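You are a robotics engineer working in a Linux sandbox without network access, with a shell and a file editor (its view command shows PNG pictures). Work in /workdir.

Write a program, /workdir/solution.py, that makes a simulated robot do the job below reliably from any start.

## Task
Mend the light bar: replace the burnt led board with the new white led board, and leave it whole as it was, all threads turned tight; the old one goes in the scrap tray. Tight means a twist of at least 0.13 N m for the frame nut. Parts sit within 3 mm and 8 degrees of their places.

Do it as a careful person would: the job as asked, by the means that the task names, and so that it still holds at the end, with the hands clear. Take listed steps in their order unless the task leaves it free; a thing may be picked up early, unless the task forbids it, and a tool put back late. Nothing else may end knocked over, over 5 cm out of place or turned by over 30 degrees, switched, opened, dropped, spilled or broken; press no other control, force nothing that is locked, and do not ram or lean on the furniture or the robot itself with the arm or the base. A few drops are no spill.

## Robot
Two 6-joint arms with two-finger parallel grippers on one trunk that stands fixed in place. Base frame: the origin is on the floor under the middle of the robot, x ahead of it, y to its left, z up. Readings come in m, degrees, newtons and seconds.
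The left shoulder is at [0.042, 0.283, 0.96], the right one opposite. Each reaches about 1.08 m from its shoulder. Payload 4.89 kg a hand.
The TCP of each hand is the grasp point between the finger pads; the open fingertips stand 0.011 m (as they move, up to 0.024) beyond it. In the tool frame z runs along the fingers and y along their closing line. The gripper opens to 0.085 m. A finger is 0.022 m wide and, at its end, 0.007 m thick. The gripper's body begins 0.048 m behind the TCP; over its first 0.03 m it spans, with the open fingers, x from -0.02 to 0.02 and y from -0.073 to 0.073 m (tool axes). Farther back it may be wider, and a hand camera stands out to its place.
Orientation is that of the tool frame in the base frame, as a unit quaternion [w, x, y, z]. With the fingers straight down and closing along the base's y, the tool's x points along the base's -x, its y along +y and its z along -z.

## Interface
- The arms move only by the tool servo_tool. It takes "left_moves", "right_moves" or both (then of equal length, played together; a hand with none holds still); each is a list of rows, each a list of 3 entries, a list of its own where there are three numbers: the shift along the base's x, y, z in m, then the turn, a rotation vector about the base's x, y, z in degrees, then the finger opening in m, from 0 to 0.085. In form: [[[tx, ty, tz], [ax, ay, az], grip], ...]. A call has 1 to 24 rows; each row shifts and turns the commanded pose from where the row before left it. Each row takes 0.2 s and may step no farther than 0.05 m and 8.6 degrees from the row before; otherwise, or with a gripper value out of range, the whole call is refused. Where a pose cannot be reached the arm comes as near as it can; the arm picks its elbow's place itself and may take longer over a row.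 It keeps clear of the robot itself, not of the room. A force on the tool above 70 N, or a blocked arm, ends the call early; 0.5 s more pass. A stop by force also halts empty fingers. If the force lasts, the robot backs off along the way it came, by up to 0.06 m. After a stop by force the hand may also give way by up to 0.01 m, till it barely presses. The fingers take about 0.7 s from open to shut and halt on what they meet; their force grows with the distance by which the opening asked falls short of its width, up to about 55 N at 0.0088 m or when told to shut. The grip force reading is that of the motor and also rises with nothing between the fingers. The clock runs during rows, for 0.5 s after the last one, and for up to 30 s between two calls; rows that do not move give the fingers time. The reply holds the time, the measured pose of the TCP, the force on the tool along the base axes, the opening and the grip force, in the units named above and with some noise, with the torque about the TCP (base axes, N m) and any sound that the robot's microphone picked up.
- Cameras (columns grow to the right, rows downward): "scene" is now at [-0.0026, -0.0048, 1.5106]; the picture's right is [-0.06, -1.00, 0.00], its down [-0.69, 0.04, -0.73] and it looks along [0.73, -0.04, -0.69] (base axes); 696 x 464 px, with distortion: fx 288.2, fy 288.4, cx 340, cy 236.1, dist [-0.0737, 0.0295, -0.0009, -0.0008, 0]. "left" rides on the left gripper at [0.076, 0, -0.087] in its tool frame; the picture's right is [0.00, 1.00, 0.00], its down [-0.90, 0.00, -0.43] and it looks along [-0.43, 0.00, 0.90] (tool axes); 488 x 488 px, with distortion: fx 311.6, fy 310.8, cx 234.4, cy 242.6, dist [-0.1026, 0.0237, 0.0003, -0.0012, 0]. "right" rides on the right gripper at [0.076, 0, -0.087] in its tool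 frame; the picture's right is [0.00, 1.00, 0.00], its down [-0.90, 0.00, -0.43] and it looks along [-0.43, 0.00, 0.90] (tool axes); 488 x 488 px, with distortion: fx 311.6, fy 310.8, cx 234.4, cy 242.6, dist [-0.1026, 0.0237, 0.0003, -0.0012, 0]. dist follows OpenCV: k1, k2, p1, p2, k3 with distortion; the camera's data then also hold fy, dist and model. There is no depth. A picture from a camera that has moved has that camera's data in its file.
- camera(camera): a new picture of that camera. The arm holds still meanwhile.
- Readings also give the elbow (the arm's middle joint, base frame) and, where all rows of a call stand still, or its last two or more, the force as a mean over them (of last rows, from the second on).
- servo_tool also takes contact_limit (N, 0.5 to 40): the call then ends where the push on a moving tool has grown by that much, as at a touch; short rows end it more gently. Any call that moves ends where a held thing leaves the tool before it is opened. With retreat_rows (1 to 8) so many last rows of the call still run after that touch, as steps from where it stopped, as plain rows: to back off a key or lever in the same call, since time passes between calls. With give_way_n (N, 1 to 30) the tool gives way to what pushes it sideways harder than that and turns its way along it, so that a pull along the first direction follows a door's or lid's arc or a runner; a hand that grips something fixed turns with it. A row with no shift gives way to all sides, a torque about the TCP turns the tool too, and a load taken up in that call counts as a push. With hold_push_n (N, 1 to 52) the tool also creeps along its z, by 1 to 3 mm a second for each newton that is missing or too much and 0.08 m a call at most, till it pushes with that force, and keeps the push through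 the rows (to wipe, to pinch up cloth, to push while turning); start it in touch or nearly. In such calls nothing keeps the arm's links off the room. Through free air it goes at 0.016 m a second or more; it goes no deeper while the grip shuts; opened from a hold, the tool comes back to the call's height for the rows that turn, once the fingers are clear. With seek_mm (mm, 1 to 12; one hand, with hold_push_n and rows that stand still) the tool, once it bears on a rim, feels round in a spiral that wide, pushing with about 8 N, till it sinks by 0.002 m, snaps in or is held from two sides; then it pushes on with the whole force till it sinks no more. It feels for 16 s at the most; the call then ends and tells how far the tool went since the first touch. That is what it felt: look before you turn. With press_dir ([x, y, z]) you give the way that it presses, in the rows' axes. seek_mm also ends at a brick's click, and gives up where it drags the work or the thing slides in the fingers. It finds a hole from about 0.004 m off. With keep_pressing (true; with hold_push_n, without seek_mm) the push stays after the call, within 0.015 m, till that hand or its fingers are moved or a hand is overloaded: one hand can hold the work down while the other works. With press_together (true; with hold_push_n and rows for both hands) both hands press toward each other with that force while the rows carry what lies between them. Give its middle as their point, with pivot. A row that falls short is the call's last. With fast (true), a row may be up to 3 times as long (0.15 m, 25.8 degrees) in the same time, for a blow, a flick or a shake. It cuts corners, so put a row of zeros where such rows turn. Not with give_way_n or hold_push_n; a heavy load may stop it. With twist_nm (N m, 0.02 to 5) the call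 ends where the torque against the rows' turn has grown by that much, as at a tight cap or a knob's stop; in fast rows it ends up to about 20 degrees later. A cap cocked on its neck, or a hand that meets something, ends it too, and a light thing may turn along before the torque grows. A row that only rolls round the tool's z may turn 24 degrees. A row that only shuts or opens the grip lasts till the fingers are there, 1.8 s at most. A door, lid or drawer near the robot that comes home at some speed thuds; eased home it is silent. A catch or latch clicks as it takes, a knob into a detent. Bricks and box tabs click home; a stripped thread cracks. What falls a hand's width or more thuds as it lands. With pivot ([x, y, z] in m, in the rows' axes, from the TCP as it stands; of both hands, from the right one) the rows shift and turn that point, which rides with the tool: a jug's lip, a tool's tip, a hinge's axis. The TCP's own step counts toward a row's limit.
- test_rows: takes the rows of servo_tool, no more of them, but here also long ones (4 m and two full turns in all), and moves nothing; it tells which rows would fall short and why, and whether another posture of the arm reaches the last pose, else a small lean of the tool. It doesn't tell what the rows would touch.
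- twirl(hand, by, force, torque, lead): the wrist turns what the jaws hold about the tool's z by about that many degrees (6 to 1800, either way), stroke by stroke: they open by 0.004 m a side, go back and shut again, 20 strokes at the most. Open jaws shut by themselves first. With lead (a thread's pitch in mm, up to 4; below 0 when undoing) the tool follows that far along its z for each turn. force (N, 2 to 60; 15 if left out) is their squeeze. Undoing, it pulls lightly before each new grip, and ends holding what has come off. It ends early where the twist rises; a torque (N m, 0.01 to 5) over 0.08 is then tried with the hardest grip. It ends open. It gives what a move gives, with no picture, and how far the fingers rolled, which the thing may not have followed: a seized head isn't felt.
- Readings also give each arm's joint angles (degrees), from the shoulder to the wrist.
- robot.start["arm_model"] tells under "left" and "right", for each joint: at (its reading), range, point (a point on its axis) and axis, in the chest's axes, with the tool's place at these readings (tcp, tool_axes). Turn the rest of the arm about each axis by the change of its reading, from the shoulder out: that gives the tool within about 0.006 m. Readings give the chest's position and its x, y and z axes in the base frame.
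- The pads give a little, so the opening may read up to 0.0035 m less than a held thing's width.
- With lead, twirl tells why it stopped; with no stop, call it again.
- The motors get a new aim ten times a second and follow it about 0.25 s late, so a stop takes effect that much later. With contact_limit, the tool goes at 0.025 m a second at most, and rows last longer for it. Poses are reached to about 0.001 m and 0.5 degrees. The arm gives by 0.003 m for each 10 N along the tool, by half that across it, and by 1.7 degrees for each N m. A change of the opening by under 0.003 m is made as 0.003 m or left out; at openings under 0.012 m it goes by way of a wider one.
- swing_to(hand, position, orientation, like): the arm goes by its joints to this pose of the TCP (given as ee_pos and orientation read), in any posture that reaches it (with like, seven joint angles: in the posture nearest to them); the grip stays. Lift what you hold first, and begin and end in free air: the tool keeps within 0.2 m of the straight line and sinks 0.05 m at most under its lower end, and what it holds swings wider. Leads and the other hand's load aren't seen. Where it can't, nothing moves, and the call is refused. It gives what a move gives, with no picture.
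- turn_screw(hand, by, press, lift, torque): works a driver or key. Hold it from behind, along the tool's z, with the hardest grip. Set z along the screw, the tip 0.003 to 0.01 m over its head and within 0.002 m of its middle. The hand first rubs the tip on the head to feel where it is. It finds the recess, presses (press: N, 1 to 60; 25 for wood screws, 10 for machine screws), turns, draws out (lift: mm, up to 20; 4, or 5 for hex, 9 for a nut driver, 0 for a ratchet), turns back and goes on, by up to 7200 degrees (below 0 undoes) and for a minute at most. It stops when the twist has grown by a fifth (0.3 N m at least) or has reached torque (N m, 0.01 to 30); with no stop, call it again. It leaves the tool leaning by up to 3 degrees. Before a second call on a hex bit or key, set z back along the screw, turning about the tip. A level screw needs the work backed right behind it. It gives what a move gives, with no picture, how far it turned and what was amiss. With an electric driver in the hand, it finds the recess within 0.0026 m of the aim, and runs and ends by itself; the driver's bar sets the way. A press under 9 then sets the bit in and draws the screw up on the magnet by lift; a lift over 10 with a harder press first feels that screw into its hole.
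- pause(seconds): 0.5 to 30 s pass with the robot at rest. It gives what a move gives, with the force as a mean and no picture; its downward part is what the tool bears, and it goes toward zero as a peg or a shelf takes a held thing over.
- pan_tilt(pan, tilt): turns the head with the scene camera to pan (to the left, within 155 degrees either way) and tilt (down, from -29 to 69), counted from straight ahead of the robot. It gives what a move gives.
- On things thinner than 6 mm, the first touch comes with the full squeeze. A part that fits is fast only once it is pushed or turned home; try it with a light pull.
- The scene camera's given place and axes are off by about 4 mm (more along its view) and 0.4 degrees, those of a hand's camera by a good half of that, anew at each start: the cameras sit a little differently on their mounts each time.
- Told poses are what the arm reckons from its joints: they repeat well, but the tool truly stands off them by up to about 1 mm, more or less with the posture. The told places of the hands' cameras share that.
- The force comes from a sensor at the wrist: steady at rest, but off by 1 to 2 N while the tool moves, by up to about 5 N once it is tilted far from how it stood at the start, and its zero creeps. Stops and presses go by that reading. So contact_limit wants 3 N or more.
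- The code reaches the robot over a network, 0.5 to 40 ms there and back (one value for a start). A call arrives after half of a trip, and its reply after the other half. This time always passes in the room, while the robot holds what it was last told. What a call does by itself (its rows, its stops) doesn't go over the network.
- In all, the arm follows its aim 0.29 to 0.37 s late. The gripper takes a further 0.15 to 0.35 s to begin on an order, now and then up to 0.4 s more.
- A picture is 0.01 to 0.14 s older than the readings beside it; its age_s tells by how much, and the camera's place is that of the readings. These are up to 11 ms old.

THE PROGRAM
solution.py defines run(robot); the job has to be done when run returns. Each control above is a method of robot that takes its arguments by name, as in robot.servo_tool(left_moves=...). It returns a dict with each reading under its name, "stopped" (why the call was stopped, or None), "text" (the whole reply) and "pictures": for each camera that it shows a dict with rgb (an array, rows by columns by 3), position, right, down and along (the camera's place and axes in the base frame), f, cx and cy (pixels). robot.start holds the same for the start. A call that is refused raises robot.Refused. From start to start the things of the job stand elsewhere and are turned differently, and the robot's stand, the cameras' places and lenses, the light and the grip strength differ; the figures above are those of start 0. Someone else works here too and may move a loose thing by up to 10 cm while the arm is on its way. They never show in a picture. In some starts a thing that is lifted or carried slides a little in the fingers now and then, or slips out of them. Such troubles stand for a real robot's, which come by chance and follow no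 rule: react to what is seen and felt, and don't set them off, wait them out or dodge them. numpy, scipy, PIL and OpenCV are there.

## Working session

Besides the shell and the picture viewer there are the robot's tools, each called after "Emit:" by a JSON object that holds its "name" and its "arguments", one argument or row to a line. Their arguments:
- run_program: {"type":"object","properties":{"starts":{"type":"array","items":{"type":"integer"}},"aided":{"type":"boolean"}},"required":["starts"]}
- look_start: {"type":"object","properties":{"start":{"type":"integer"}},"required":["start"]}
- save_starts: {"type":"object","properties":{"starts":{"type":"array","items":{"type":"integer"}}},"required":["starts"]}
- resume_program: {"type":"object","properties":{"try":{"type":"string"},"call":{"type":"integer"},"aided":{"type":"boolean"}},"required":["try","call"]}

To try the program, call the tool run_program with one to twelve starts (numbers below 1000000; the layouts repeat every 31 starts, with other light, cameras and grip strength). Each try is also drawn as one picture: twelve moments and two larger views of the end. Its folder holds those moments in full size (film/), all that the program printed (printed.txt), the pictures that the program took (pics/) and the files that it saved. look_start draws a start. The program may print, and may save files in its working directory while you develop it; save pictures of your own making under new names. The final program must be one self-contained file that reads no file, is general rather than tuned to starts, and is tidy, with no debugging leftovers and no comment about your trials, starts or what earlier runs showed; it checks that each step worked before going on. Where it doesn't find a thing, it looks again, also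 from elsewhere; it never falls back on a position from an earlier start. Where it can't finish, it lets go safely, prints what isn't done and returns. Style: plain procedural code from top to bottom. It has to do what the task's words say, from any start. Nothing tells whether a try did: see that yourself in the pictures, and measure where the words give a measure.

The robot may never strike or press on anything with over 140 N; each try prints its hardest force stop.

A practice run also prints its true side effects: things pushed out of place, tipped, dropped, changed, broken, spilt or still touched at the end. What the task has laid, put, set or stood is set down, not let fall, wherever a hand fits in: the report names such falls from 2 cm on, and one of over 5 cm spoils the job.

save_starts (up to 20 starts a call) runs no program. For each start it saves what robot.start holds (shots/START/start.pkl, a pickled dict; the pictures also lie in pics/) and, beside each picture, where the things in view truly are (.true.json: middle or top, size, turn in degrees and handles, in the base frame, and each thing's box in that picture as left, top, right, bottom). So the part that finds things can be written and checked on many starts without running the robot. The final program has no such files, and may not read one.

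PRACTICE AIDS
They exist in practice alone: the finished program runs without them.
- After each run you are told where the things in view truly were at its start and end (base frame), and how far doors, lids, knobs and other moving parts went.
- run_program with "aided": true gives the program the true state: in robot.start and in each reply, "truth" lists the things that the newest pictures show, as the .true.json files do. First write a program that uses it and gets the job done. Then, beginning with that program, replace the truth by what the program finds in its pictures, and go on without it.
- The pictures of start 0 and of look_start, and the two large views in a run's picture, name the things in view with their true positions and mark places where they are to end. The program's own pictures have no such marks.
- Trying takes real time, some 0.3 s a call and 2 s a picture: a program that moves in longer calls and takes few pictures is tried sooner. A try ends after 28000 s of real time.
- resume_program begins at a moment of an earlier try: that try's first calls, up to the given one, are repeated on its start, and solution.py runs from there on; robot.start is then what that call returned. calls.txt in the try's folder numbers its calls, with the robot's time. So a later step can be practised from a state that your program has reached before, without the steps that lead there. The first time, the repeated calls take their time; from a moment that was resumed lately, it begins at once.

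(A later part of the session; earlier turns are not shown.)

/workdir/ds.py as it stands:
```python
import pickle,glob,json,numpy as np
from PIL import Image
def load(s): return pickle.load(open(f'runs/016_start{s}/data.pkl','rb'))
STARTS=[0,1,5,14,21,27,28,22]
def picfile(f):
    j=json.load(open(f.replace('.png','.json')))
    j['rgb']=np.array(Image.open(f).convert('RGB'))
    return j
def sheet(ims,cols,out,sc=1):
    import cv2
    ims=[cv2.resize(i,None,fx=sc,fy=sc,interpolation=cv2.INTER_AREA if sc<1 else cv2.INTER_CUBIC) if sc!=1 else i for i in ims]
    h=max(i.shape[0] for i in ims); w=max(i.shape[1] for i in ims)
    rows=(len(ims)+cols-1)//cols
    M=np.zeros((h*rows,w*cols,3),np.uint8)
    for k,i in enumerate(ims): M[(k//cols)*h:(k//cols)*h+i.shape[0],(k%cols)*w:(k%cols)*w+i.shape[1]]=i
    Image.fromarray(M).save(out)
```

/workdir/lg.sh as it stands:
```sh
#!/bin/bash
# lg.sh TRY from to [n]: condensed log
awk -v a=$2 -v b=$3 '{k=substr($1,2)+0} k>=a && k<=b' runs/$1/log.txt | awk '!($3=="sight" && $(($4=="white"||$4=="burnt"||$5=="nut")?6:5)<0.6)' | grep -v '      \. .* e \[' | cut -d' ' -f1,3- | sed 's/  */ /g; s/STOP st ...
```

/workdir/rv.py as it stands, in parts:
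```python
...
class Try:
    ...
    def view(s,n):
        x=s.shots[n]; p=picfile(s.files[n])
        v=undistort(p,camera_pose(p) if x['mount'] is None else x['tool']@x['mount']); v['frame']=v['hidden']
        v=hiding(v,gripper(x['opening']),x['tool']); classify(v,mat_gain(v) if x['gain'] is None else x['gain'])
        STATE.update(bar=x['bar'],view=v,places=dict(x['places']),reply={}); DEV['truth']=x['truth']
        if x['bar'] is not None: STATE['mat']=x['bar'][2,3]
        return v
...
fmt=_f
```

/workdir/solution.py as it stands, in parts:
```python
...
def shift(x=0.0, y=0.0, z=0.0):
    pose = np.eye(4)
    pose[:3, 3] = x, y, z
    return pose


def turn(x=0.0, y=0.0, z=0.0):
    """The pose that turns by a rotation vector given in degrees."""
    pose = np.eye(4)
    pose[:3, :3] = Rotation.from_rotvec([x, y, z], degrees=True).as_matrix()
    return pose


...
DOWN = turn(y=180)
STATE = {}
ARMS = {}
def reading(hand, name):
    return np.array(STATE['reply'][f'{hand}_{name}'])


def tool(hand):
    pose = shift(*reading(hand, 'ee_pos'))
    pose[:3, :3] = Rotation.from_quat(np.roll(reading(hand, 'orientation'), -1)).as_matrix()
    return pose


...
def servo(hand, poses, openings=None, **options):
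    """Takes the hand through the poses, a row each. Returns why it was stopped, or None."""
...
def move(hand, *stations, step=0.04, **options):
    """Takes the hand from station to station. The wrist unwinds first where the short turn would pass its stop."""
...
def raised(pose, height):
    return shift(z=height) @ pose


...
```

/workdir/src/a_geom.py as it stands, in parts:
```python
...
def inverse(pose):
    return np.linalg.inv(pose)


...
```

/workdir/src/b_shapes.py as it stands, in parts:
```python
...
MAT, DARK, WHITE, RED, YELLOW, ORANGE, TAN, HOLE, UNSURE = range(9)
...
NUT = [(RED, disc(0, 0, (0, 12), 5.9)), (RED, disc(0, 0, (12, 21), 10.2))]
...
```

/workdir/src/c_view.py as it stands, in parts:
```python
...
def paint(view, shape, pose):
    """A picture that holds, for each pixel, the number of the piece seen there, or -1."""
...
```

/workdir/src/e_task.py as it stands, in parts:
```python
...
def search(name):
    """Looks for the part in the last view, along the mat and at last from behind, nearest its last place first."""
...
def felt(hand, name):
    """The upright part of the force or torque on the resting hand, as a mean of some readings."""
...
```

View /workdir/runs/034_start247/film.png

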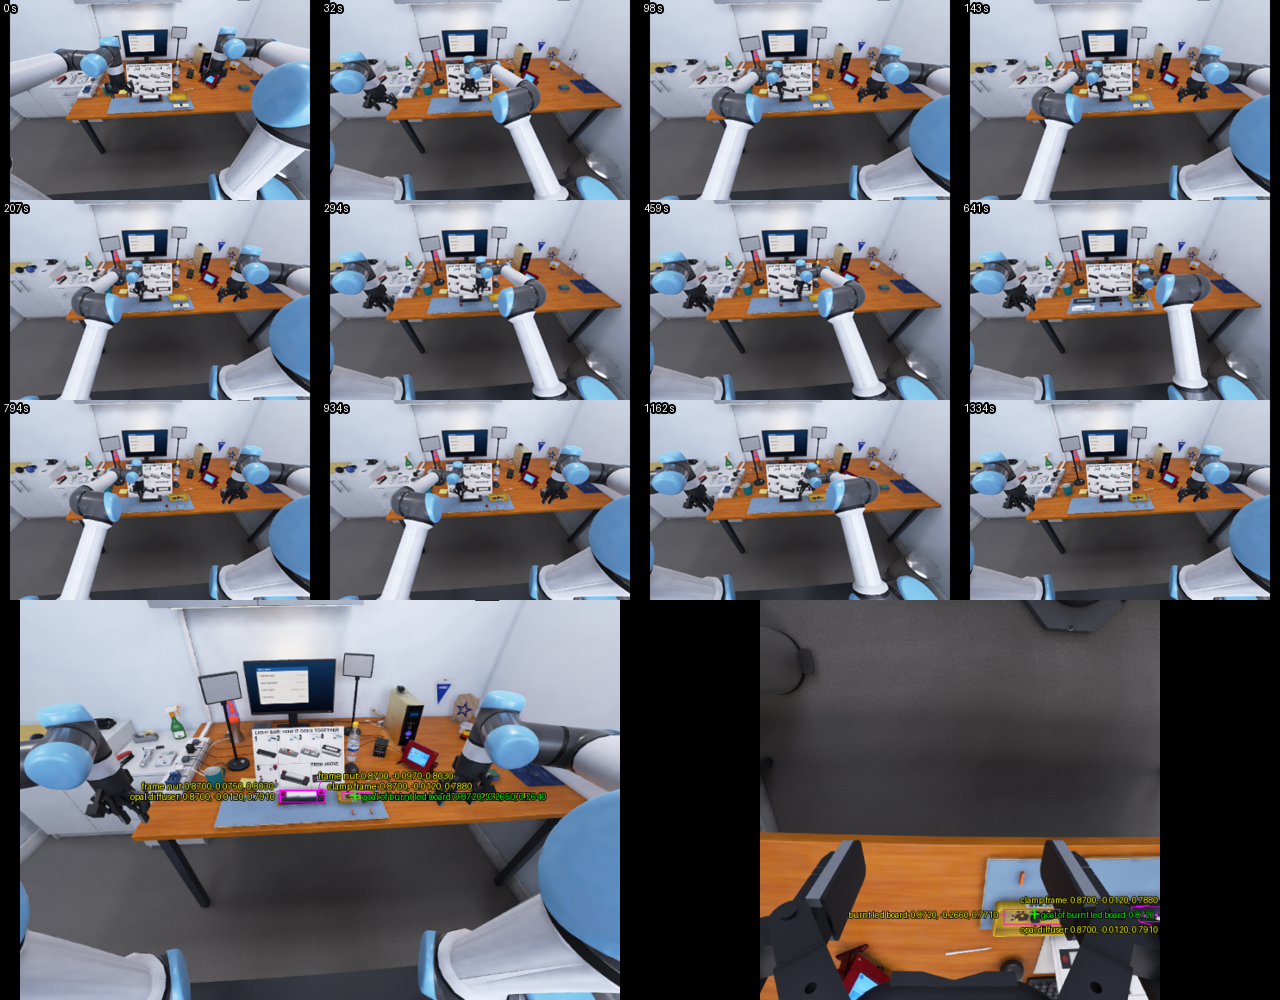

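```bash
cd /workdir && cat > t31.py <<'EOF'
from rv import *
import rv,sys
rv.dev=lambda *a:None
for d in sys.argv[1:]:
    S=Try('runs/'+d); log=open(f'runs/{d}/log.txt').read().split('\n')
    steps=[(int(l.split()[0][1:]),' '.join(l.split()[3:])) for l in log if '=====' in l]
    first=[n for n,s in steps if s.startswith('lay_aside frame')][0]; last=[n for n,s in steps if s.startswith('screw_on right')][0]
    P=S.shots[min(n for n in S.shots if n>first)]['places']['right nut']; print(d,'nut at',fmt(P),'rel',(inverse(S.shots[max(S.shots)]['bar'])@P)[:2,3]*1000)
    out=[]
    for n in sorted(S.shots):
        if n<first or n>last+12: continue
        v=S.view(n); area=(paint(v,NUT,P)>=0); vis=area&~v['hidden']
        if vis.sum()>30 and vis.sum()>.5*area.sum():
            out.append(f"#{n}{S.shots[n]['hand'][0]}[{[s for k,s in steps if k<=n][-1][:18]}]:{v['likely'][RED][vis].mean():.2f}")
    print('  ',' '.join(out[-9:]))
    print('  ',[l[:110] for l in log if 'right nut' in l and ('sight' in l or 'stand' in l) and int(l.split()[0][1:])>last][:4])
EOF
python3 t31.py 034_start247 031_start206 033_start215 033_start218 | cut -c1-700
```

```text
034_start247 nut at [0.7936 -0.0959 0.7602 h23.9 t0.0] rel [-84.73  77.28]
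   #234r[scrap burnt board]:0.92 #237r[scrap burnt board]:0.96 #243r[scrap burnt board]:0.95 #257r[put_on white board]:0.95 #269r[put_on white board]:0.00 #276r[put_on diffuser]:0.00 #324l[screw_on left nut]:0.00 #330l[screw_on left nut]:0.00 #401r[screw_on right nut]:0.00
   ['#401 1003.5 sight right nut 0.00 0.00 1.00 [0.7936 -0.0959 0.7602 h23.8 t0.0] ', '#401 1003.5 sight right nut 0.00 0.00 1.00 [0.7936 -0.0959 0.7602 h23.8 t0.0] ', '#401 1003.5 sight right nut 0.91 0.99 1.00 [0.7568 -0.1490 0.7710 h-70.3 t87.6] ', '#401 1003.5 NOTE stand up right nut 87.62 False']
031_start206 nut at [0.7430 -0.0453 0.7590 h28.6 t0.0] rel [-82.79  78.06]
   #260r[put_on white board]:0.97 #263r[put_on white board]:0.00 #269r[put_on white board]:0.00 #272r[put_on white board]:0.00 #279r[put_on diffuser]:0.00 #327l[screw_on left nut]:0.00 #333l[screw_on left nut]:0.00 #404l[screw_on right nut]:0.00 #410l[screw_on right nut]:0.00
   ['#404 982.6 sight right nut 0.00 0.00 1.00 [0.7430 -0.0453 0.7590 h-34.3 t0.0] ', '#404 982.6 sight right nut 0.00 0.00 1.00 [0.7430 -0.0453 0.7590 h-34.3 t0.0] ', '#404 982.6 sight right nut 1.00 0.98 1.00 [0.7159 0.0578 0.7692 h-0.7 t89.0] ', '#404 982.6 NOTE stand up right nut 88.98 False']
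033_start215 nut at [0.7936 -0.0974 0.7593 h24.1 t0.0] rel [-86.31  76.68]
   #240r[scrap burnt board]:0.96 #246r[scrap burnt board]:0.95 #259r[put_on white board]:0.94 #271r[put_on white board]:0.95 #278r[put_on diffuser]:0.95 #326l[screw_on left nut]:0.93 #332l[screw_on left nut]:0.94 #404r[screw_on right nut]:0.00 #411l[screw_on right nut]:0.00
   ['#404 965.2 sight right nut 0.00 0.00 1.00 [0.7936 -0.0974 0.7593 h23.7 t0.0] ', '#404 965.2 sight right nut 0.00 0.00 1.00 [0.7936 -0.0974 0.7593 h23.7 t0.0] ', '#404 965.2 sight right nut 1.00 0.99 1.00 [0.7526 0.0097 0.7650 h22.1 t70.2] ', '#404 965.2 NOTE stand up right nut 70.20 False']
033_start218 nut at [0.6925 -0.0470 0.7582 h-36.4 t0.0] rel [-85.36  78.36]
   #242r[scrap burnt board]:0.96 #258r[put_on white board]:0.94 #270r[put_on white board]:0.00 #277r[put_on diffuser]:0.00 #325l[screw_on left nut]:0.00 #331l[screw_on left nut]:0.00 #405l[screw_on right nut]:0.00 #408l[screw_on right nut]:0.00 #414l[screw_on right nut]:0.00
   ['#405 985.2 sight right nut 0.00 0.00 1.00 [0.6925 -0.0470 0.7582 h-36.4 t0.0] ', '#405 985.2 sight right nut 0.00 0.00 1.00 [0.6925 -0.0470 0.7582 h-36.4 t0.0] ', '#405 985.2 sight right nut 0.17 0.37 0.69 [0.6989 -0.0895 0.7644 h-52.9 t70.4] ', '#408 989.1 sight right nut 0.00 0.00 1.00 [0.6925 -0.0470 0.7582 h-36.4 t0.0] ']
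```

```bash
cd /workdir && ./lg.sh runs/034_start227 400 427 2>/dev/null | cut -c1-210 | head -70 || cat lg.sh
```

```text
(no output)
```

```bash
cd /workdir && cat lg.sh; for x in "031_start206 256 264" "034_start247 254 270" "033_start218 255 271"; do set -- $x; echo "== $1"; awk -v a=$2 -v b=$3 '{n=substr($1,2)+0} n>=a&&n<=b' runs/$1/log.txt | cut -c1-175; done
```

```text
#!/bin/bash
# lg.sh TRY from to [n]: condensed log
awk -v a=$2 -v b=$3 '{k=substr($1,2)+0} k>=a && k<=b' runs/$1/log.txt | awk '!($3=="sight" && $(($4=="white"||$4=="burnt"||$5=="nut")?6:5)<0.6)' | grep -v '      \. .* e \[' | cut -d' ' -f1,3- | sed 's/  */ /g; s/STOP stopped in//' | cut -c1-135 | awk '{k=$1 $2} k!=p {print} {p=k}' | head -${4:-30}
== 031_start206
#257 637.5 sight burnt board 0.96 0.91 0.96 [0.8019 -0.2327 0.7633 h89.2 t0.0] 
#257 637.5 sight tray 0.85 0.66 0.90 [0.8021 -0.2333 0.7593 h89.2 t0.0] 
#257 637.5 ===== put_on white board
#257 637.5 grasp white board right 0.00 94.91 33.31
#258 640.8       . r 12  [820.80 40.20 829.00] e [-0.00 -0.00 0.00] op 29.90 F [-0.10 0.00 0.10] Tz -0.01 el 30.80  
#260 641.8 measure bar 0.93 0.96 [0.8210 0.0402 0.7590 h89.8 t0.0] 
#261 645.0       . r 12  [678.80 -186.40 833.50] e [-0.30 -0.60 -0.40] op 29.90 F [0.00 0.10 0.80] Tz 0.00 el 93.50  
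#263 646.1 sight white board 0.98 0.93 0.95 [0.6793 -0.1861 0.7597 h94.4 t0.0] 
#264 647.3       . r 2  [679.10 -186.40 818.90] e [-0.20 -0.30 0.30] op 29.90 F [-0.10 -0.10 0.10] Tz -0.02 el 94.00  
== 034_start247
#254 648.1 sight burnt board 0.96 0.91 0.99 [0.8729 -0.2658 0.7636 h90.0 t3.5] 
#254 648.1 sight burnt board 0.97 0.91 0.99 [0.8729 -0.2658 0.7635 h90.0 t3.6] 
#254 648.1 sight tray 0.85 0.66 0.94 [0.8725 -0.2652 0.7601 h90.1 t0.0] 
#254 648.1 ===== put_on white board
#254 648.1 grasp white board right 5.00 87.16 33.96
#255 651.5       . r 11  [868.40 -10.20 830.30] e [-0.80 0.20 0.10] op 30.00 F [1.00 -0.90 0.40] Tz -0.01 el 33.20  
#257 652.5 measure bar 0.89 0.96 [0.8705 -0.0099 0.7600 h90.5 t0.1] 
#258 655.7       . r 11  [764.80 -269.80 842.40] e [-0.70 0.40 -0.10] op 30.00 F [0.20 -0.70 -0.10] Tz -0.02 el 86.20  
#260 656.7 sight white board 1.00 0.97 0.98 [0.7676 -0.2705 0.7679 h90.1 t0.0] 
#261 658.1       . r 2  [765.00 -270.70 827.10] e [-0.80 -0.10 -0.30] op 30.00 F [0.00 -0.90 0.00] Tz -0.01 el 86.70  
#262 660.4       . r 8 {'contact_limit': 5} [765.20 -269.90 797.10] e [-0.60 0.70 -0.30] op 30.00 F [0.40 -1.40 0.30] Tz -0.01 el 87.50  
#263 661.8       . r 1  [765.30 -271.00 797.30] e [-0.50 -0.40 -0.10] op 17.90 F [0.40 -0.90 0.10] Tz -0.02 el 87.60  
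#264 664.7       . r 11 {'contact_limit': 8} [765.10 -270.30 838.50] e [-0.70 0.30 0.00] op 17.90 F [0.70 -0.80 -0.70] Tz -0.03 el 86.30  
#266 665.7 sight white board 0.97 0.98 0.73 [0.7680 -0.2703 0.8093 h90.3 t1.1] 
#266 665.7    slid [-0.04 -0.96 0.34 1.33 -0.02 -0.01]
#267 678.0       . r 15 {'contact_limit': 6} [866.50 -9.60 837.80] e [-0.70 0.30 0.00] op 17.90 F [-0.30 -1.00 -0.80] Tz -0.02 el 36.20  
#269 679.0 sight white board 0.85 0.97 0.72 [0.8699 -0.0094 0.8088 h90.9 t0.7] 
#269 679.0    slid [-0.00 0.05 0.05 -0.23 -0.01 0.09]
#270 680.1       . r 1  [866.30 -9.60 837.60] e [-0.90 0.30 -0.20] op 17.90 F [0.00 -1.10 -0.90] Tz -0.01 el 35.30  
== 033_start218
#255 631.5 sight burnt board 0.97 0.93 0.98 [0.7717 -0.2150 0.7626 h90.0 t3.6] 
#255 631.5 sight burnt board 0.97 0.93 0.98 [0.7717 -0.2150 0.7625 h90.0 t3.7] 
#255 631.5 sight tray 0.86 0.67 0.93 [0.7721 -0.2154 0.7591 h90.1 t0.0] 
#255 631.5 ===== put_on white board
#255 631.5 grasp white board right 0.00 94.37 50.41
#256 634.6       . r 11  [770.30 39.20 828.50] e [0.00 -0.30 0.30] op 30.00 F [0.20 0.00 -0.50] Tz 0.02 el 48.80  
#258 635.6 measure bar 0.95 0.94 [0.7709 0.0386 0.7589 h90.1 t0.0] 
#259 638.5       . r 11  [659.50 -134.00 835.30] e [-0.20 0.00 -0.50] op 30.00 F [0.40 0.60 -0.10] Tz 0.03 el 92.90  
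#261 639.6 sight white board 0.99 0.97 0.83 [0.6592 -0.1342 0.7638 h109.5 t4.3] 
#262 640.8       . r 2  [659.60 -130.30 822.30] e [0.50 0.00 -0.30] op 30.00 F [0.30 0.60 0.30] Tz 0.02 el 90.50  
#263 643.0       . r 8 {'contact_limit': 5} [659.70 -132.60 792.20] e [0.00 -0.50 -0.40] op 30.00 F [0.30 0.10 -0.20] Tz 0.01 el 91.70  
#264 644.4       . r 1  [659.80 -132.70 792.20] e [0.10 -0.60 -0.40] op 17.90 F [0.30 0.20 -0.30] Tz 0.01 el 91.70  
#265 647.6       . r 13 {'contact_limit': 8} [659.70 -132.50 841.80] e [0.00 -0.40 0.20] op 17.90 F [-0.30 0.40 -1.10] Tz 0.01 el 89.90  
#267 648.7 sight white board 0.98 0.98 0.64 [0.6594 -0.1346 0.8135 h109.5 t4.3] 
#267 648.7    slid [-0.13 -0.29 0.50 -0.40 0.22 0.19]
#268 657.7       . r 12 {'contact_limit': 6} [770.30 38.30 835.30] e [-0.50 -0.30 -0.40] op 17.90 F [0.40 0.60 -1.00] Tz 0.03 el 48.50  
#270 658.7 sight white board 0.90 0.98 0.72 [0.7705 0.0383 0.8072 h89.8 t0.6] 
#270 658.7    slid [-0.07 -0.11 0.28 -0.67 0.10 -0.08]
#271 659.8       . r 1  [770.50 38.40 835.70] e [-0.60 -0.20 -0.00] op 17.90 F [0.40 0.40 -0.50] Tz 0.03 el 47.30  
```

```bash
cd /workdir && awk '{n=substr($1,2)+0} n>=405&&n<=426' runs/034_start227/log.txt | grep -v "nut fits" | cut -c1-185 | head -40; grep -h "  stud " runs/034_start*/log.txt | awk '{printf "%s %s%s | ", $4,$5,","$6} END{print ""}'
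```

```text
#405 986.9 sight left nut 0.90 0.99 1.00 [0.8198 0.1249 0.7933 h-23.2 t0.0] 
#405 986.9    nut off seat 0.76
#405 986.9 ===== screw_on right nut
#405 986.9 grasp right nut left 0.00 56.58 30.33
#406 989.4       . l 8  [742.70 -46.20 839.90] e [-0.10 -0.70 -0.10] op 32.00 F [0.20 0.80 -0.10] Tz 0.08 el 54.80  
#408 990.4 sight right nut 1.00 0.99 1.00 [0.7438 -0.0466 0.7588 h-34.3 t0.0] 
#409 991.7       . l 2  [743.80 -47.30 825.80] e [0.00 -0.70 0.10] op 32.00 F [0.00 0.90 -0.10] Tz 0.08 el 54.90  
#410 994.0       . l 8 {'contact_limit': 5} [744.20 -47.30 796.10] e [0.40 -0.70 0.40] op 32.00 F [0.30 0.80 0.10] Tz 0.07 el 56.00  
#411 996.1       . l 1  [744.20 -47.30 796.10] e [0.40 -0.70 0.40] op 20.80 F [0.30 0.80 0.70] Tz 0.07 el 56.00  
#412 999.3       . l 12 {'contact_limit': 8} [744.00 -47.20 842.10] e [0.20 -0.60 -0.10] op 20.80 F [0.00 0.40 -0.40] Tz 0.04 el 54.10  
#414 1000.3 sight right nut 1.00 0.99 0.92 [0.7433 -0.0466 0.8054 h-33.8 t1.1] 
#414 1000.3    slid [-0.91 0.05 0.14 -0.01 1.03 -0.00]
#415 1004.3       . l 5 {'contact_limit': 6} [818.80 -46.50 842.60] e [-0.30 0.20 0.00] op 20.80 F [-0.40 0.90 -0.20] Tz 0.05 el 31.50  
#417 1005.3 sight right nut 0.97 0.98 0.92 [0.8183 -0.0462 0.8058 h-31.3 t0.6] 
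#417 1005.3    slid [-0.19 0.01 0.10 0.00 -0.75 -0.00]
#417 1005.3 measure bar 0.66 0.94 [0.8197 0.0385 0.7598 h89.7 t0.0] 
#417 1005.3    stud 0.66 [1.20 1.20]
#418 1008.0       . l 6  [818.70 -46.40 842.50] e [-0.20 -0.20 -0.10] op 20.80 F [0.10 0.90 0.20] Tz 0.02 el 30.10  
#419 1008.9       . l 1 {'contact_limit': 3.5} [818.80 -46.60 838.60] e [-0.10 -0.40 0.30] op 20.80 F [-0.40 0.80 0.40] Tz 0.06 el 30.50  
#420 1010.3       . l 4 {'contact_limit': 3.5} [819.10 -46.70 835.20] e  op 20.00 F [0.10 0.50 1.60] Tz 0.07 el 30.60 STOP stopped in row 4 (left hand): the force on the tool changed by
#420 1010.3 lowered 1.88 [-0.11 -0.56 -1.88 0.10 -0.06 -0.26]
#421 1013.1       . l 11  [817.90 -46.60 835.00] e [-0.20 0.50 0.30] op 20.00 F [0.00 0.80 0.10] Tz 0.04 el 30.50  
#422 1017.7       . l 13  [818.60 -45.70 834.80] e [-0.30 0.50 -0.00] op 15.20 F [-0.30 0.40 -0.20] Tz 0.06 el 30.40  
#422 1017.7 strokes 1 0
#422 1017.7 LOST right nut
#423 1019.0       . l 1  [818.60 -45.70 834.80] e [-0.30 0.50 -0.00] op 32.40 F [-0.40 0.60 -0.10] Tz 0.05 el 30.40  
#424 1020.9       . l 6  [818.80 -45.70 880.00] e [-0.10 0.50 0.20] op 32.40 F [-0.60 0.80 -0.60] Tz 0.06 el 25.70  
#426 1021.9 sight right nut 0.00 0.01 1.00 [0.8176 -0.0458 0.7598 h13.4 t0.0] 
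#426 1021.9 search right nut
#426 1021.9 sight right nut 0.00 0.01 1.00 [0.8176 -0.0458 0.7598 h13.4 t0.0] 
#426 1021.9 sight right nut 0.97 0.99 1.00 [0.8369 -0.1055 0.7693 h26.9 t88.8] 
#426 1021.9 sight right nut 0.97 0.99 1.00 [0.8369 -0.1055 0.7692 h27.0 t88.6] 
#426 1021.9    nut off seat 66.48
#426 1021.9 NOTE stand up right nut 88.64 True
0.83 [0.00,0.30] | 0.86 [-0.30,0.30] | 0.85 [0.30,0.00] | 0.60 [1.20,0.30] | 0.85 [0.30,0.60] | 0.53 [-0.30,0.90] | 0.59 [0.00,0.60] | 0.87 [-1.20,0.90] | 0.54 [2.10,0.30] | 0.72 [0.00,0.30] | 0.73 [0.60,1.20] | 0.66 [1.20,1.20] | 0.56 [1.20,0.90] | 0.78 [0.60,1.20] | 0.81 [0.30,0.90] | 0.53 [3.30,0.60] | 0.88 [-1.20,0.90] | 0.38 [1.80,0.90] | 0.89 [-3.00,0.00] | 0.73 [0.30,0.30] | 0.57 [0.00,0.30] | 0.74 [0.00,0.30] | 0.65 [0.60,0.00] | 0.82 [0.00,0.90] | 0.66 [1.20,0.30] | 
```

```bash
cd /workdir && cat > t32.py <<'EOF'
import glob,re
rows=[]
for d in sorted(glob.glob('runs/03[134]_start*')):
    L=open(d+'/log.txt').read().split('\n'); on=False
    for i,l in enumerate(L):
        if '=====' in l: on='screw_on' in l; name=l.split()[-2]
        if on and ' lowered ' in l and re.search(r'\. [lr] 11 ',L[i+1]) and 'contact' not in L[i+1]:
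            f=lambda s:(re.search(r'\[([-\d. ]+)\] e',s).group(1).split(),re.search(r'op ([\d.]+)',s).group(1),re.search(r'F \[([-\d. ]+)\]',s).group(1).split())
            a,b,c=f(L[i-1]),f(L[i+1]),f(L[i+2])
            res=[x for x in L[i:] if 'strokes' in x][0].split()[-2:]
            rows.append(f"{d[9:]} {name[0]}{L[i+1].split()[3]} low {l.split()[3]:>5} z {a[0][2][:5]} Fz {a[2][2]:>5} | dz {float(b[0][2])-float(a[0][2]):.1f} F {' '.join(b[2])} op {b[1][:4]} | op {c[1][:4]} F {' '.join(c[2])} {res[0]}")
rows.sort(key=lambda r:-float(r.split()[3]))
print('\n'.join(rows[:22])); print('...',len(rows)); print('\n'.join(rows[22::6]))
EOF
python3 t32.py
```

```text
start205 ll low  2.30 z 835.0 Fz  0.70 | dz -0.4 F 1.20 3.40 1.00 op 20.8 | op 20.3 F -0.10 2.30 0.00 22
start247 rr low  2.28 z 835.2 Fz  0.90 | dz 0.0 F 0.30 -2.90 0.20 op 20.1 | op 20.9 F -0.70 -1.30 0.00 22
start206 ll low  2.15 z 835.0 Fz  2.80 | dz -0.2 F -0.70 4.80 2.20 op 20.1 | op 20.7 F -0.10 2.30 1.30 22
start221 rl low  2.12 z 833.9 Fz  0.00 | dz -0.1 F -0.30 -1.90 -0.10 op 20.9 | op 20.1 F 0.00 0.20 0.00 22
start204 ll low  2.01 z 832.9 Fz  0.60 | dz -0.3 F 0.50 0.50 0.40 op 20.0 | op 20.8 F -0.10 0.50 0.40 22
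start291 rl low  1.99 z 833.9 Fz -0.50 | dz 0.0 F 0.00 0.30 -0.70 op 20.7 | op 20.0 F -0.10 -2.80 -1.20 22
start230 rl low  1.96 z 835.5 Fz  0.60 | dz 0.2 F 0.10 1.90 0.30 op 20.8 | op 20.0 F -2.90 1.70 -0.10 21
start227 rl low  1.88 z 835.2 Fz  1.60 | dz -0.2 F 0.00 0.80 0.10 op 20.0 | op 15.2 F -0.30 0.40 -0.20 1
start223 rl low  1.80 z 834.6 Fz  1.40 | dz -0.7 F 0.70 -0.60 1.10 op 20.8 | op 20.1 F -0.60 2.70 0.90 22
start222 rl low  1.72 z 832.9 Fz  1.00 | dz -0.3 F -0.20 0.30 0.40 op 20.8 | op 19.8 F 0.00 3.10 0.20 22
start213 ll low  1.64 z 833.4 Fz -0.10 | dz -0.1 F -1.00 -2.10 -0.10 op 20.7 | op 20.7 F -0.20 -1.00 -0.30 22
start202 rl low  1.63 z 834.5 Fz  0.90 | dz -0.4 F -1.70 -0.80 0.30 op 20.0 | op 20.8 F -0.40 -0.70 0.50 22
start207 ll low  1.63 z 833.6 Fz -0.30 | dz -0.2 F 0.20 0.80 -0.30 op 20.8 | op 20.0 F -0.40 -0.20 -0.70 22
start212 rl low  1.57 z 834.3 Fz  0.00 | dz -0.1 F 1.30 -0.30 0.00 op 20.8 | op 20.0 F 0.50 -0.40 -0.20 22
start220 rl low  1.49 z 834.3 Fz  0.40 | dz -0.2 F -0.40 0.40 -0.30 op 20.0 | op 15.2 F -0.40 -1.10 5.30 1
start203 rl low  1.44 z 833.5 Fz  0.30 | dz -0.2 F 0.20 0.20 0.90 op 20.8 | op 20.0 F -0.40 0.30 -0.30 22
start205 rl low  1.44 z 833.9 Fz  0.50 | dz 0.2 F -0.20 0.30 0.30 op 20.0 | op 20.8 F -0.60 0.30 0.00 22
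start223 ll low  1.35 z 834.0 Fz  0.90 | dz -0.3 F 0.60 2.80 0.60 op 20.1 | op 20.8 F -0.30 2.70 0.50 22
start211 rl low  1.32 z 833.3 Fz  0.90 | dz -0.6 F -1.00 -0.30 1.10 op 19.9 | op 20.6 F -1.10 3.60 1.00 22
start206 rl low  1.30 z 833.1 Fz  2.50 | dz -0.2 F -0.90 4.80 1.20 op 20.7 | op 20.1 F -4.90 5.70 2.60 23
start227 rl low  1.30 z 834.6 Fz  0.70 | dz -0.3 F 4.90 0.30 -0.80 op 20.8 | op 20.4 F 0.30 1.20 -0.10 22
start322 rl low  1.29 z 833.2 Fz -0.80 | dz -0.2 F 0.80 -2.30 -0.60 op 20.8 | op 20.0 F 0.60 0.00 -0.20 22
... 70
start222 ll low  1.28 z 832.9 Fz  0.80 | dz -0.1 F 0.90 0.70 0.60 op 19.8 | op 20.8 F 0.50 0.80 0.30 22
start212 ll low  1.14 z 833.1 Fz  0.10 | dz -0.3 F 1.80 -2.50 0.20 op 20.0 | op 20.8 F 0.10 -0.10 -0.10 22
start210 rl low  1.01 z 833.3 Fz  0.30 | dz -0.2 F -2.70 2.70 1.60 op 20.8 | op 20.1 F -0.60 3.70 0.40 22
start226 rl low  0.85 z 833.5 Fz -0.70 | dz -0.2 F -0.20 0.10 -0.10 op 19.9 | op 20.6 F -0.10 -0.20 -0.10 22
start291 ll low  0.69 z 832.9 Fz  0.70 | dz -0.2 F 0.40 0.00 0.20 op 20.0 | op 20.7 F 0.30 0.10 -0.40 22
start217 ll low  0.56 z 832.9 Fz  0.50 | dz 0.1 F 0.30 -0.70 -0.90 op 20.0 | op 20.8 F 0.00 3.30 -0.80 22
start208 rl low  0.37 z 833.3 Fz  1.40 | dz -0.1 F -0.80 -3.00 3.20 op 20.8 | op 20.0 F -0.50 2.90 1.20 22
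start214 ll low -0.35 z 832.4 Fz  0.70 | dz -0.2 F -0.70 -2.90 0.80 op 20.1 | op 20.9 F -0.70 3.40 0.30 22
```

```bash
cd /workdir && sed -n 418,424p runs/034_start227/calls.txt | cut -c1-160; cp solution.py sol_034.py; cat > exp_nut.py <<'EOF'

def run(robot):
    start=robot.start
    STATE.update(robot=robot, reply=start, places={}, blocked=[], view=None)
    hand='left'
    ARMS[hand]=dict(aim=tool(hand), opening=0.014, side=1, base=np.array([0.042,0.283,0.96]), held='right nut', grip=DOWN@shift(z=-0.0368))
    ARMS[hand]['grip']=inverse(shift(*tool(hand)[:2,3],tool(hand)[2,3]-.0368))@tool(hand)
    def show(t): print(t, np.round(tool(hand)[:3,3]*1000,1), reading(hand,'wrist_force'), reading(hand,'opening'), STATE['reply']['stopped'])
    show('start')
    p0=tool(hand)
    def spin(dz, a0, a1):
        p=ARMS[hand]['aim'].copy()
        poses=[shift(*p[:3,3])@turn(z=a)@shift(*-p[:3,3])@raised(p,dz) for a in np.linspace(0,a1-a0,12)[1:]]
        servo(hand,poses); show(f'spun {dz}')
    def pull():
        s, idle = ARMS[hand]['aim'].copy(), felt(hand,'wrist_force')
        for h in (0.002,0.0035,0.005,0.0065):
            move(hand, raised(s,h)); f=idle-felt(hand,'wrist_force'); show(f'  pull {h} {f:.2f} idle {idle:.2f}')
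    spin(DZ,45,-45); pull()
EOF
cat src/[a-d]_*.py src/e_task.py | grep -v '#D$' > base_tmp.py; (cat base_tmp.py; echo "DZ=-0.0005"; cat exp_nut.py) > solution.py; python3 -m py_compile solution.py
```

```text
418 1008.0 s servo_tool
419 1008.9 s servo_tool
420 1010.3 s servo_tool
421 1013.1 s servo_tool
422 1017.7 s servo_tool
423 1019.0 s servo_tool
424 1020.9 s servo_tool
```

Emit:
{"name": "resume_program", "arguments": {
  "try": "034_start227",
  "call": 420
}}

```text
start 227: the program ran to its end; ended at 1032 s after 20 calls; force stops 0; side effects: lightbar nut1 is still touched; picture: runs/035_start227/film.png
truly, at the start (base frame, m): white led board middle [0.701, -0.133, 0.771], turned 119.0 degrees; opal diffuser middle [0.82, 0.04, 0.791], turned -90.0 degrees; clamp frame middle [0.82, 0.04, 0.788], turned -90.0 degrees; frame nut middle [0.82, 0.126, 0.803], turned -90.0 degrees; frame nut middle [0.82, -0.046, 0.803], turned -90.0 degrees; lightbar scrap top [0.822, -0.215, 0.764], turned -90.0 degrees; light bar board middle [0.775, 0.04, 0.759], turned -90.0 degrees; scrap tray middle [0.822, -0.215, 0.773], turned -90.0 degrees; light bar housing middle [0.82, 0.04, 0.779], turned -90.0 degrees
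truly, at the end (base frame, m): white led board middle [0.82, 0.039, 0.773], turned 90.0 degrees; opal diffuser middle [0.82, 0.039, 0.791], turned -90.0 degrees; clamp frame middle [0.819, 0.039, 0.788], turned -90.0 degrees; frame nut middle [0.82, 0.125, 0.803], turned 121.0 degrees; frame nut middle [0.819, -0.047, 0.815], turned -77.0 degrees; burnt led board middle [0.822, -0.215, 0.771], turned -90.0 degrees; lightbar scrap top [0.822, -0.215, 0.764], turned -90.0 degrees; light bar housing middle [0.82, 0.039, 0.779], turned -90.0 degrees; light bar board middle [0.775, 0.04, 0.759], turned -90.0 degrees; light bar leaflet middle [0.976, 0.04, 0.883], turned -90.0 degrees; scrap tray middle [0.822, -0.215, 0.773], turned -90.0 degrees; computer mouse middle [1.05, -0.235, 0.769], turned -84.0 degrees; stylus middle [0.966, -0.35, 0.753], turned -78.0 degrees; keyboard middle [1.15, 0.04, 0.763], turned -88.0 degrees; sticky notes middle [0.97, 0.31, 0.755], turned -97.0 degrees; water bottle middle [1.17, -0.26, 0.856], turned -90.0 degrees
truly, parts that move: near light switch turns from -12 (shut) to 12 (open) degrees: 12 at the start, 12 to 12 on the way, 12 at the end; near dimmer dial turns from -120 (shut) to 120 (open) degrees: 0 at the start, 0 to 0 on the way, 0 at the end; touch panel turns from 21 (shut) to 50 (open) degrees: 20.7 at the start, 20.7 to 20.7 on the way, 20.7 at the end
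start [819.1 -46.7 835.2] [0.1 0.5 1.6] 0.02 stopped in row 4 (left hand): the force on the tool changed by as much as was asked; the commanded pose now lies on the row's line, as far along as the tool got
spun -0.0005 [818.9 -46.6 835. ] [0.2 0.6 0.2] 0.02 None
  pull 0.002 0.23 idle 0.27 [819.1 -46.4 837.2] [-0.1  0.7  0.1] 0.02 None
  pull 0.0035 0.57 idle 0.27 [819.  -46.6 838. ] [-0.3  0.5 -0.4] 0.02 None
  pull 0.005 0.60 idle 0.27 [818.7 -46.7 839.9] [ 0.1  0.5 -0.5] 0.02 None
  pull 0.0065 0.47 idle 0.27 [819.  -46.6 840.9] [ 0.4  0.6 -0.4] 0.02 None
```

```bash
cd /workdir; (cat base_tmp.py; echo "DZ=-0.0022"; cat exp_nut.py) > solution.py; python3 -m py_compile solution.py
```

```text
(no output)
```

Emit:
{"name": "resume_program", "arguments": {
  "try": "034_start227",
  "call": 420
}}

```text
start 227: the program ran to its end; ended at 1032 s after 20 calls; force stops 0; side effects: lightbar nut1 is still touched; picture: runs/036_start227/film.png
truly, at the start (base frame, m): white led board middle [0.701, -0.133, 0.771], turned 119.0 degrees; opal diffuser middle [0.82, 0.04, 0.791], turned -90.0 degrees; clamp frame middle [0.82, 0.04, 0.788], turned -90.0 degrees; frame nut middle [0.82, 0.126, 0.803], turned -90.0 degrees; frame nut middle [0.82, -0.046, 0.803], turned -90.0 degrees; lightbar scrap top [0.822, -0.215, 0.764], turned -90.0 degrees; light bar board middle [0.775, 0.04, 0.759], turned -90.0 degrees; scrap tray middle [0.822, -0.215, 0.773], turned -90.0 degrees; light bar housing middle [0.82, 0.04, 0.779], turned -90.0 degrees
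truly, at the end (base frame, m): opal diffuser middle [0.82, 0.039, 0.791], turned -90.0 degrees; clamp frame middle [0.819, 0.039, 0.788], turned -90.0 degrees; frame nut middle [0.82, 0.125, 0.803], turned 121.0 degrees; frame nut middle [0.819, -0.047, 0.814], turned -77.0 degrees; burnt led board middle [0.822, -0.215, 0.771], turned -90.0 degrees; lightbar scrap top [0.822, -0.215, 0.764], turned -90.0 degrees; light bar housing middle [0.82, 0.039, 0.779], turned -90.0 degrees; light bar board middle [0.775, 0.04, 0.759], turned -90.0 degrees; light bar leaflet middle [0.976, 0.04, 0.883], turned -90.0 degrees; scrap tray middle [0.822, -0.215, 0.773], turned -90.0 degrees; computer mouse middle [1.05, -0.235, 0.769], turned -84.0 degrees; stylus middle [0.966, -0.35, 0.753], turned -78.0 degrees; keyboard middle [1.15, 0.04, 0.763], turned -88.0 degrees; sticky notes middle [0.97, 0.31, 0.755], turned -97.0 degrees; water bottle middle [1.17, -0.26, 0.856], turned -90.0 degrees; lid middle [1.17, -0.26, 0.96], turned -90.0 degrees
start [819.1 -46.7 835.2] [0.1 0.5 1.6] 0.02 stopped in row 4 (left hand): the force on the tool changed by as much as was asked; the commanded pose now lies on the row's line, as far along as the tool got
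spun -0.0022 [818.3 -46.8 835.1] [-0.8  1.3  3.6] 0.02 None
  pull 0.002 3.37 idle 3.80 [818.7 -46.6 835.1] [0.  0.5 0.3] 0.02 None
  pull 0.0035 3.67 idle 3.80 [818.8 -46.5 836.5] [0.1 0.5 0.1] 0.02 None
  pull 0.005 4.07 idle 3.80 [818.8 -46.5 838. ] [ 0.1  0.6 -0.2] 0.02 None
  pull 0.0065 4.00 idle 3.80 [818.8 -46.6 839.6] [ 0.1  0.6 -0.3] 0.02 None
```

```bash
cd /workdir && python3 - <<'EOF'
s=open('exp_nut.py').read()
s=s[:s.index("    spin(DZ,45,-45); pull()")]+'''    move(hand, raised(p0,0.004)); idle=felt(hand,'wrist_force'); print('idle',idle)
    for x,y in ((0,0),(1.2,0),(-1.2,0),(0,1.2),(0,-1.2),(2.4,0),(-2.4,0),(0,2.4),(0,-2.4),(0,0)):
        t=shift(x/1000,y/1000)@p0
        move(hand, raised(t,0.006), raised(t,0.003))
        move(hand, raised(t,-0.0035), step=0.002, contact_limit=3.5)
        print((x,y), np.round((tool(hand)[:3,3]-p0[:3,3])*1000,1), reading(hand,'wrist_force'), bool(STATE['reply']['stopped']))
        move(hand, raised(ARMS[hand]['aim'],0.005)); print('     up', round(idle-felt(hand,'wrist_force'),2))
'''
open('exp_nut2.py','w').write(s)
EOF
(cat base_tmp.py; cat exp_nut2.py) > solution.py; python3 -m py_compile solution.py
```

```text
(no output)
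```

Emit:
{"name": "resume_program", "arguments": {
  "try": "034_start227",
  "call": 420
}}

```text
start 227: the program ran to its end; ended at 1081 s after 64 calls; force stops 0; side effects: lightbar nut1 is still touched; picture: runs/037_start227/film.png
truly, at the start (base frame, m): white led board middle [0.701, -0.133, 0.771], turned 119.0 degrees; opal diffuser middle [0.82, 0.04, 0.791], turned -90.0 degrees; clamp frame middle [0.82, 0.04, 0.788], turned -90.0 degrees; frame nut middle [0.82, 0.126, 0.803], turned -90.0 degrees; frame nut middle [0.82, -0.046, 0.803], turned -90.0 degrees; lightbar scrap top [0.822, -0.215, 0.764], turned -90.0 degrees; light bar board middle [0.775, 0.04, 0.759], turned -90.0 degrees; scrap tray middle [0.822, -0.215, 0.773], turned -90.0 degrees; light bar housing middle [0.82, 0.04, 0.779], turned -90.0 degrees
truly, at the end (base frame, m): opal diffuser middle [0.82, 0.039, 0.791], turned -90.0 degrees; clamp frame middle [0.819, 0.039, 0.788], turned -90.0 degrees; frame nut middle [0.82, 0.125, 0.803], turned 121.0 degrees; frame nut middle [0.821, -0.046, 0.815], turned 13.0 degrees; burnt led board middle [0.822, -0.215, 0.771], turned -90.0 degrees; lightbar scrap top [0.822, -0.215, 0.764], turned -90.0 degrees; light bar housing middle [0.82, 0.039, 0.779], turned -90.0 degrees; light bar board middle [0.775, 0.04, 0.759], turned -90.0 degrees; light bar leaflet middle [0.976, 0.04, 0.883], turned -90.0 degrees; scrap tray middle [0.822, -0.215, 0.773], turned -90.0 degrees; computer mouse middle [1.05, -0.235, 0.769], turned -84.0 degrees; stylus middle [0.966, -0.35, 0.753], turned -78.0 degrees; keyboard middle [1.15, 0.04, 0.763], turned -88.0 degrees; sticky notes middle [0.97, 0.31, 0.755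], turned -97.0 degrees; water bottle middle [1.17, -0.26, 0.856], turned -90.0 degrees; lid middle [1.17, -0.26, 0.96], turned -90.0 degrees
start [819.1 -46.7 835.2] [0.1 0.5 1.6] 0.02 stopped in row 4 (left hand): the force on the tool changed by as much as was asked; the commanded pose now lies on the row's line, as far along as the tool got
idle 0.06666666666666667
(0, 0) [-0.1  0.2  0.1] [-0.6  0.4  1.1] True
     up 0.53
(1.2, 0) [1.  0.2 0.2] [0.3 0.5 1.7] True
     up 0.27
(-1.2, 0) [-1.1 -0.7 -0.2] [0.5 0.6 1.3] True
     up 0.3
(0, 1.2) [0.1 1.5 0.3] [-0.5  0.6  1.3] True
     up 0.27
(0, -1.2) [-0.2 -0.7 -0.2] [-0.1  0.3  1.3] True
     up 0.2
(2.4, 0) [ 2.8 -0.3  0.3] [0.5 0.3 1.1] True
     up 0.43
(-2.4, 0) [-2.7  0.2  0.3] [0.4 1.1 1.3] True
     up 0.03
(0, 2.4) [0.3 2.3 0.2] [0.3 0.3 1.2] True
     up 0.53
(0, -2.4) [-0.8 -2.9 -0.1] [0.3 0.6 1.3] True
     up 0.4
(0, 0) [0.4 0.  0.3] [0.1 0.3 1.7] True
     up 0.3
```

```bash
cd /workdir && python3 - <<'EOF'
s=open('exp_nut.py').read()
s=s[:s.index("    spin(DZ,45,-45); pull()")]+'''    def truth():
        t=robot.camera(camera='left')['truth']
        nut=min((x for x in t if 'nut' in x['name']),key=lambda x:x['centre'][1])
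        ho=[x for x in t if 'housing' in x['name']]
        if ho: STATE['ho']=ho[0]
        ho=STATE['ho']; a=np.radians(ho['yaw']); stud=np.array(ho['centre'][:2])+.086*np.array([np.cos(a),np.sin(a)])
        return np.round((np.array(nut['centre'][:2])-stud)*1000,1), round(nut['centre'][2]*1000-10.5,1), nut['tilt'], nut['yaw']
    STATE['ho']=[x for x in robot.camera(camera='scene')['truth']+robot.camera(camera='left')['truth'] if 'housing' in x['name']][0]; print(STATE['ho'])
    print('first',truth())
    move(hand, raised(p0,0.004)); idle=felt(hand,'wrist_force')
    off=truth()[0]/1000; print('up',truth()); p0=shift(*(tool(hand)[:2,3]-p0[:2,3]-off))@p0
    axis=p0[:2,3]+off+0
    for x,y,dz in ((2.5,0,.5),(-2.5,0,.5),(0,2.5,.5),(0,-2.5,.5),(1.6,0,.5),(0,1.6,.5),(0,0,.5)):
        t=shift(x/1000,y/1000)@p0
        move(hand, raised(t,0.007), raised(t,0.003))
        move(hand, raised(t,-0.0035), step=0.002, contact_limit=3.5)
        a=truth()
        p=ARMS[hand]['aim'].copy(); c=p[:3,3]+[*off_axis,0] if False else np.array([*(tool(hand)[:2,3]+NUTOFF(robot,hand)),0])
        servo(hand,[shift(*c)@turn(z=-k)@shift(*-c)@raised(p,-dz/1000) for k in np.linspace(0,90,12)[1:]])
        b=truth(); s=ARMS[hand]['aim'].copy(); pulls=[]
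        for h in (0.002,0.0035):
            move(hand, raised(s,h)); pulls.append(round(idle-felt(hand,'wrist_force'),2))
        print((x,y),'touch',a,'turned',b,'pull',pulls,truth()[1])
        if pulls[-1]>1.5: move(hand,s)
        else: s=ARMS[hand]['aim'].copy()
        servo(hand,[shift(*c)@turn(z=k)@shift(*-c)@s for k in np.linspace(0,110,15)[1:]])
        move(hand, raised(ARMS[hand]['aim'],0.005)); f=idle-felt(hand,'wrist_force'); print('     free?',round(f,2),truth())
        if f>1.5: return
def NUTOFF(robot,hand):
    t=robot.camera(camera='left')['truth']
    nut=min((x for x in t if 'nut' in x['name']),key=lambda x:x['centre'][1])
    return np.array(nut['centre'][:2])-tool(hand)[:2,3]
'''
open('exp_nut3.py','w').write(s)
EOF
(cat base_tmp.py; cat exp_nut3.py) > solution.py; python3 -m py_compile solution.py
```

```text
(no output)
```

Emit:
{"name": "resume_program", "arguments": {
  "try": "034_start227",
  "call": 420,
  "aided": true
}}

```text
start 227: the program ran to its end; ended at 1165 s after 156 calls; force stops 0; side effects: lightbar nut1 is still touched; picture: runs/038_start227/film.png
truly, at the start (base frame, m): white led board middle [0.701, -0.133, 0.771], turned 119.0 degrees; opal diffuser middle [0.82, 0.04, 0.791], turned -90.0 degrees; clamp frame middle [0.82, 0.04, 0.788], turned -90.0 degrees; frame nut middle [0.82, 0.126, 0.803], turned -90.0 degrees; frame nut middle [0.82, -0.046, 0.803], turned -90.0 degrees; lightbar scrap top [0.822, -0.215, 0.764], turned -90.0 degrees; light bar board middle [0.775, 0.04, 0.759], turned -90.0 degrees; scrap tray middle [0.822, -0.215, 0.773], turned -90.0 degrees; light bar housing middle [0.82, 0.04, 0.779], turned -90.0 degrees
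truly, at the end (base frame, m): opal diffuser middle [0.82, 0.039, 0.791], turned -90.0 degrees; clamp frame middle [0.819, 0.039, 0.788], turned -90.0 degrees; frame nut middle [0.82, 0.125, 0.803], turned 121.0 degrees; frame nut middle [0.82, -0.048, 0.818], turned 33.0 degrees; burnt led board middle [0.822, -0.215, 0.771], turned -90.0 degrees; lightbar scrap top [0.822, -0.215, 0.764], turned -90.0 degrees; light bar housing middle [0.82, 0.039, 0.779], turned -90.0 degrees; light bar board middle [0.775, 0.04, 0.759], turned -90.0 degrees; light bar leaflet middle [0.976, 0.04, 0.883], turned -90.0 degrees; scrap tray middle [0.822, -0.215, 0.773], turned -90.0 degrees; computer mouse middle [1.05, -0.235, 0.769], turned -84.0 degrees; stylus middle [0.966, -0.35, 0.753], turned -78.0 degrees; keyboard middle [1.15, 0.04, 0.763], turned -88.0 degrees; sticky notes middle [0.97, 0.31, 0.755], turned -97.0 degrees; water bottle middle [1.17, -0.26, 0.856], turned -90.0 degrees; lid middle [1.17, -0.26, 0.96], turned -90.0 degrees
start [819.1 -46.7 835.2] [0.1 0.5 1.6] 0.02 stopped in row 4 (left hand): the force on the tool changed by as much as was asked; the commanded pose now lies on the row's line, as far along as the tool got
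{'name': 'light bar housing', 'centre': [0.82, 0.039, 0.779], 'size': [0.2, 0.056, 0.038], 'yaw': -90.0, 'tilt': 0, 'foot_top_z': [0.76, 0.798]}
first (array([0., 1.]), 799.5, 17, 13.0)
up (array([0., 1.]), 803.5, 17, 13.0)
(2.5, 0) touch (array([ 3., -0.]), 799.5, 17, 13.0) turned (array([ 3., -0.]), 799.5, 17, -77.0) pull [np.float64(0.37), np.float64(0.43)] 802.5
     free? 0.2 (array([ 3., -0.]), 807.5, 17, 33.0)
(-2.5, 0) touch (array([-3., -0.]), 799.5, 17, 13.0) turned (array([-4., -0.]), 798.5, 17, -77.0) pull [np.float64(0.13), np.float64(0.43)] 802.5
     free? 0.27 (array([-3., -0.]), 807.5, 17, 33.0)
(0, 2.5) touch (array([0., 2.]), 799.5, 17, 13.0) turned (array([0., 2.]), 798.5, 17, -77.0) pull [np.float64(0.3), np.float64(0.2)] 802.5
     free? 0.43 (array([0., 1.]), 807.5, 17, 33.0)
(0, -2.5) touch (array([ 0., -3.]), 798.5, 17, 13.0) turned (array([ 1., -3.]), 799.5, 17, -77.0) pull [np.float64(0.03), np.float64(0.07)] 801.5
     free? 0.5 (array([ 0., -3.]), 806.5, 17, 33.0)
(1.6, 0) touch (array([ 2., -1.]), 799.5, 17, 13.0) turned (array([ 2., -1.]), 799.5, 17, -77.0) pull [np.float64(0.27), np.float64(0.5)] 802.5
     free? 0.6 (array([ 2., -1.]), 807.5, 17, 33.0)
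(0, 1.6) touch (array([0., 1.]), 799.5, 17, 13.0) turned (array([0., 1.]), 798.5, 17, -77.0) pull [np.float64(0.17), np.float64(0.37)] 802.5
     free? 0.23 (array([0., 2.]), 807.5, 17, 33.0)
(0, 0) touch (array([ 0., -0.]), 798.5, 17, 13.0) turned (array([0., 1.]), 798.5, 16, -77.0) pull [np.float64(-0.07), np.float64(0.1)] 802.5
     free? 0.37 (array([ 0., -1.]), 807.5, 16, 33.0)
```

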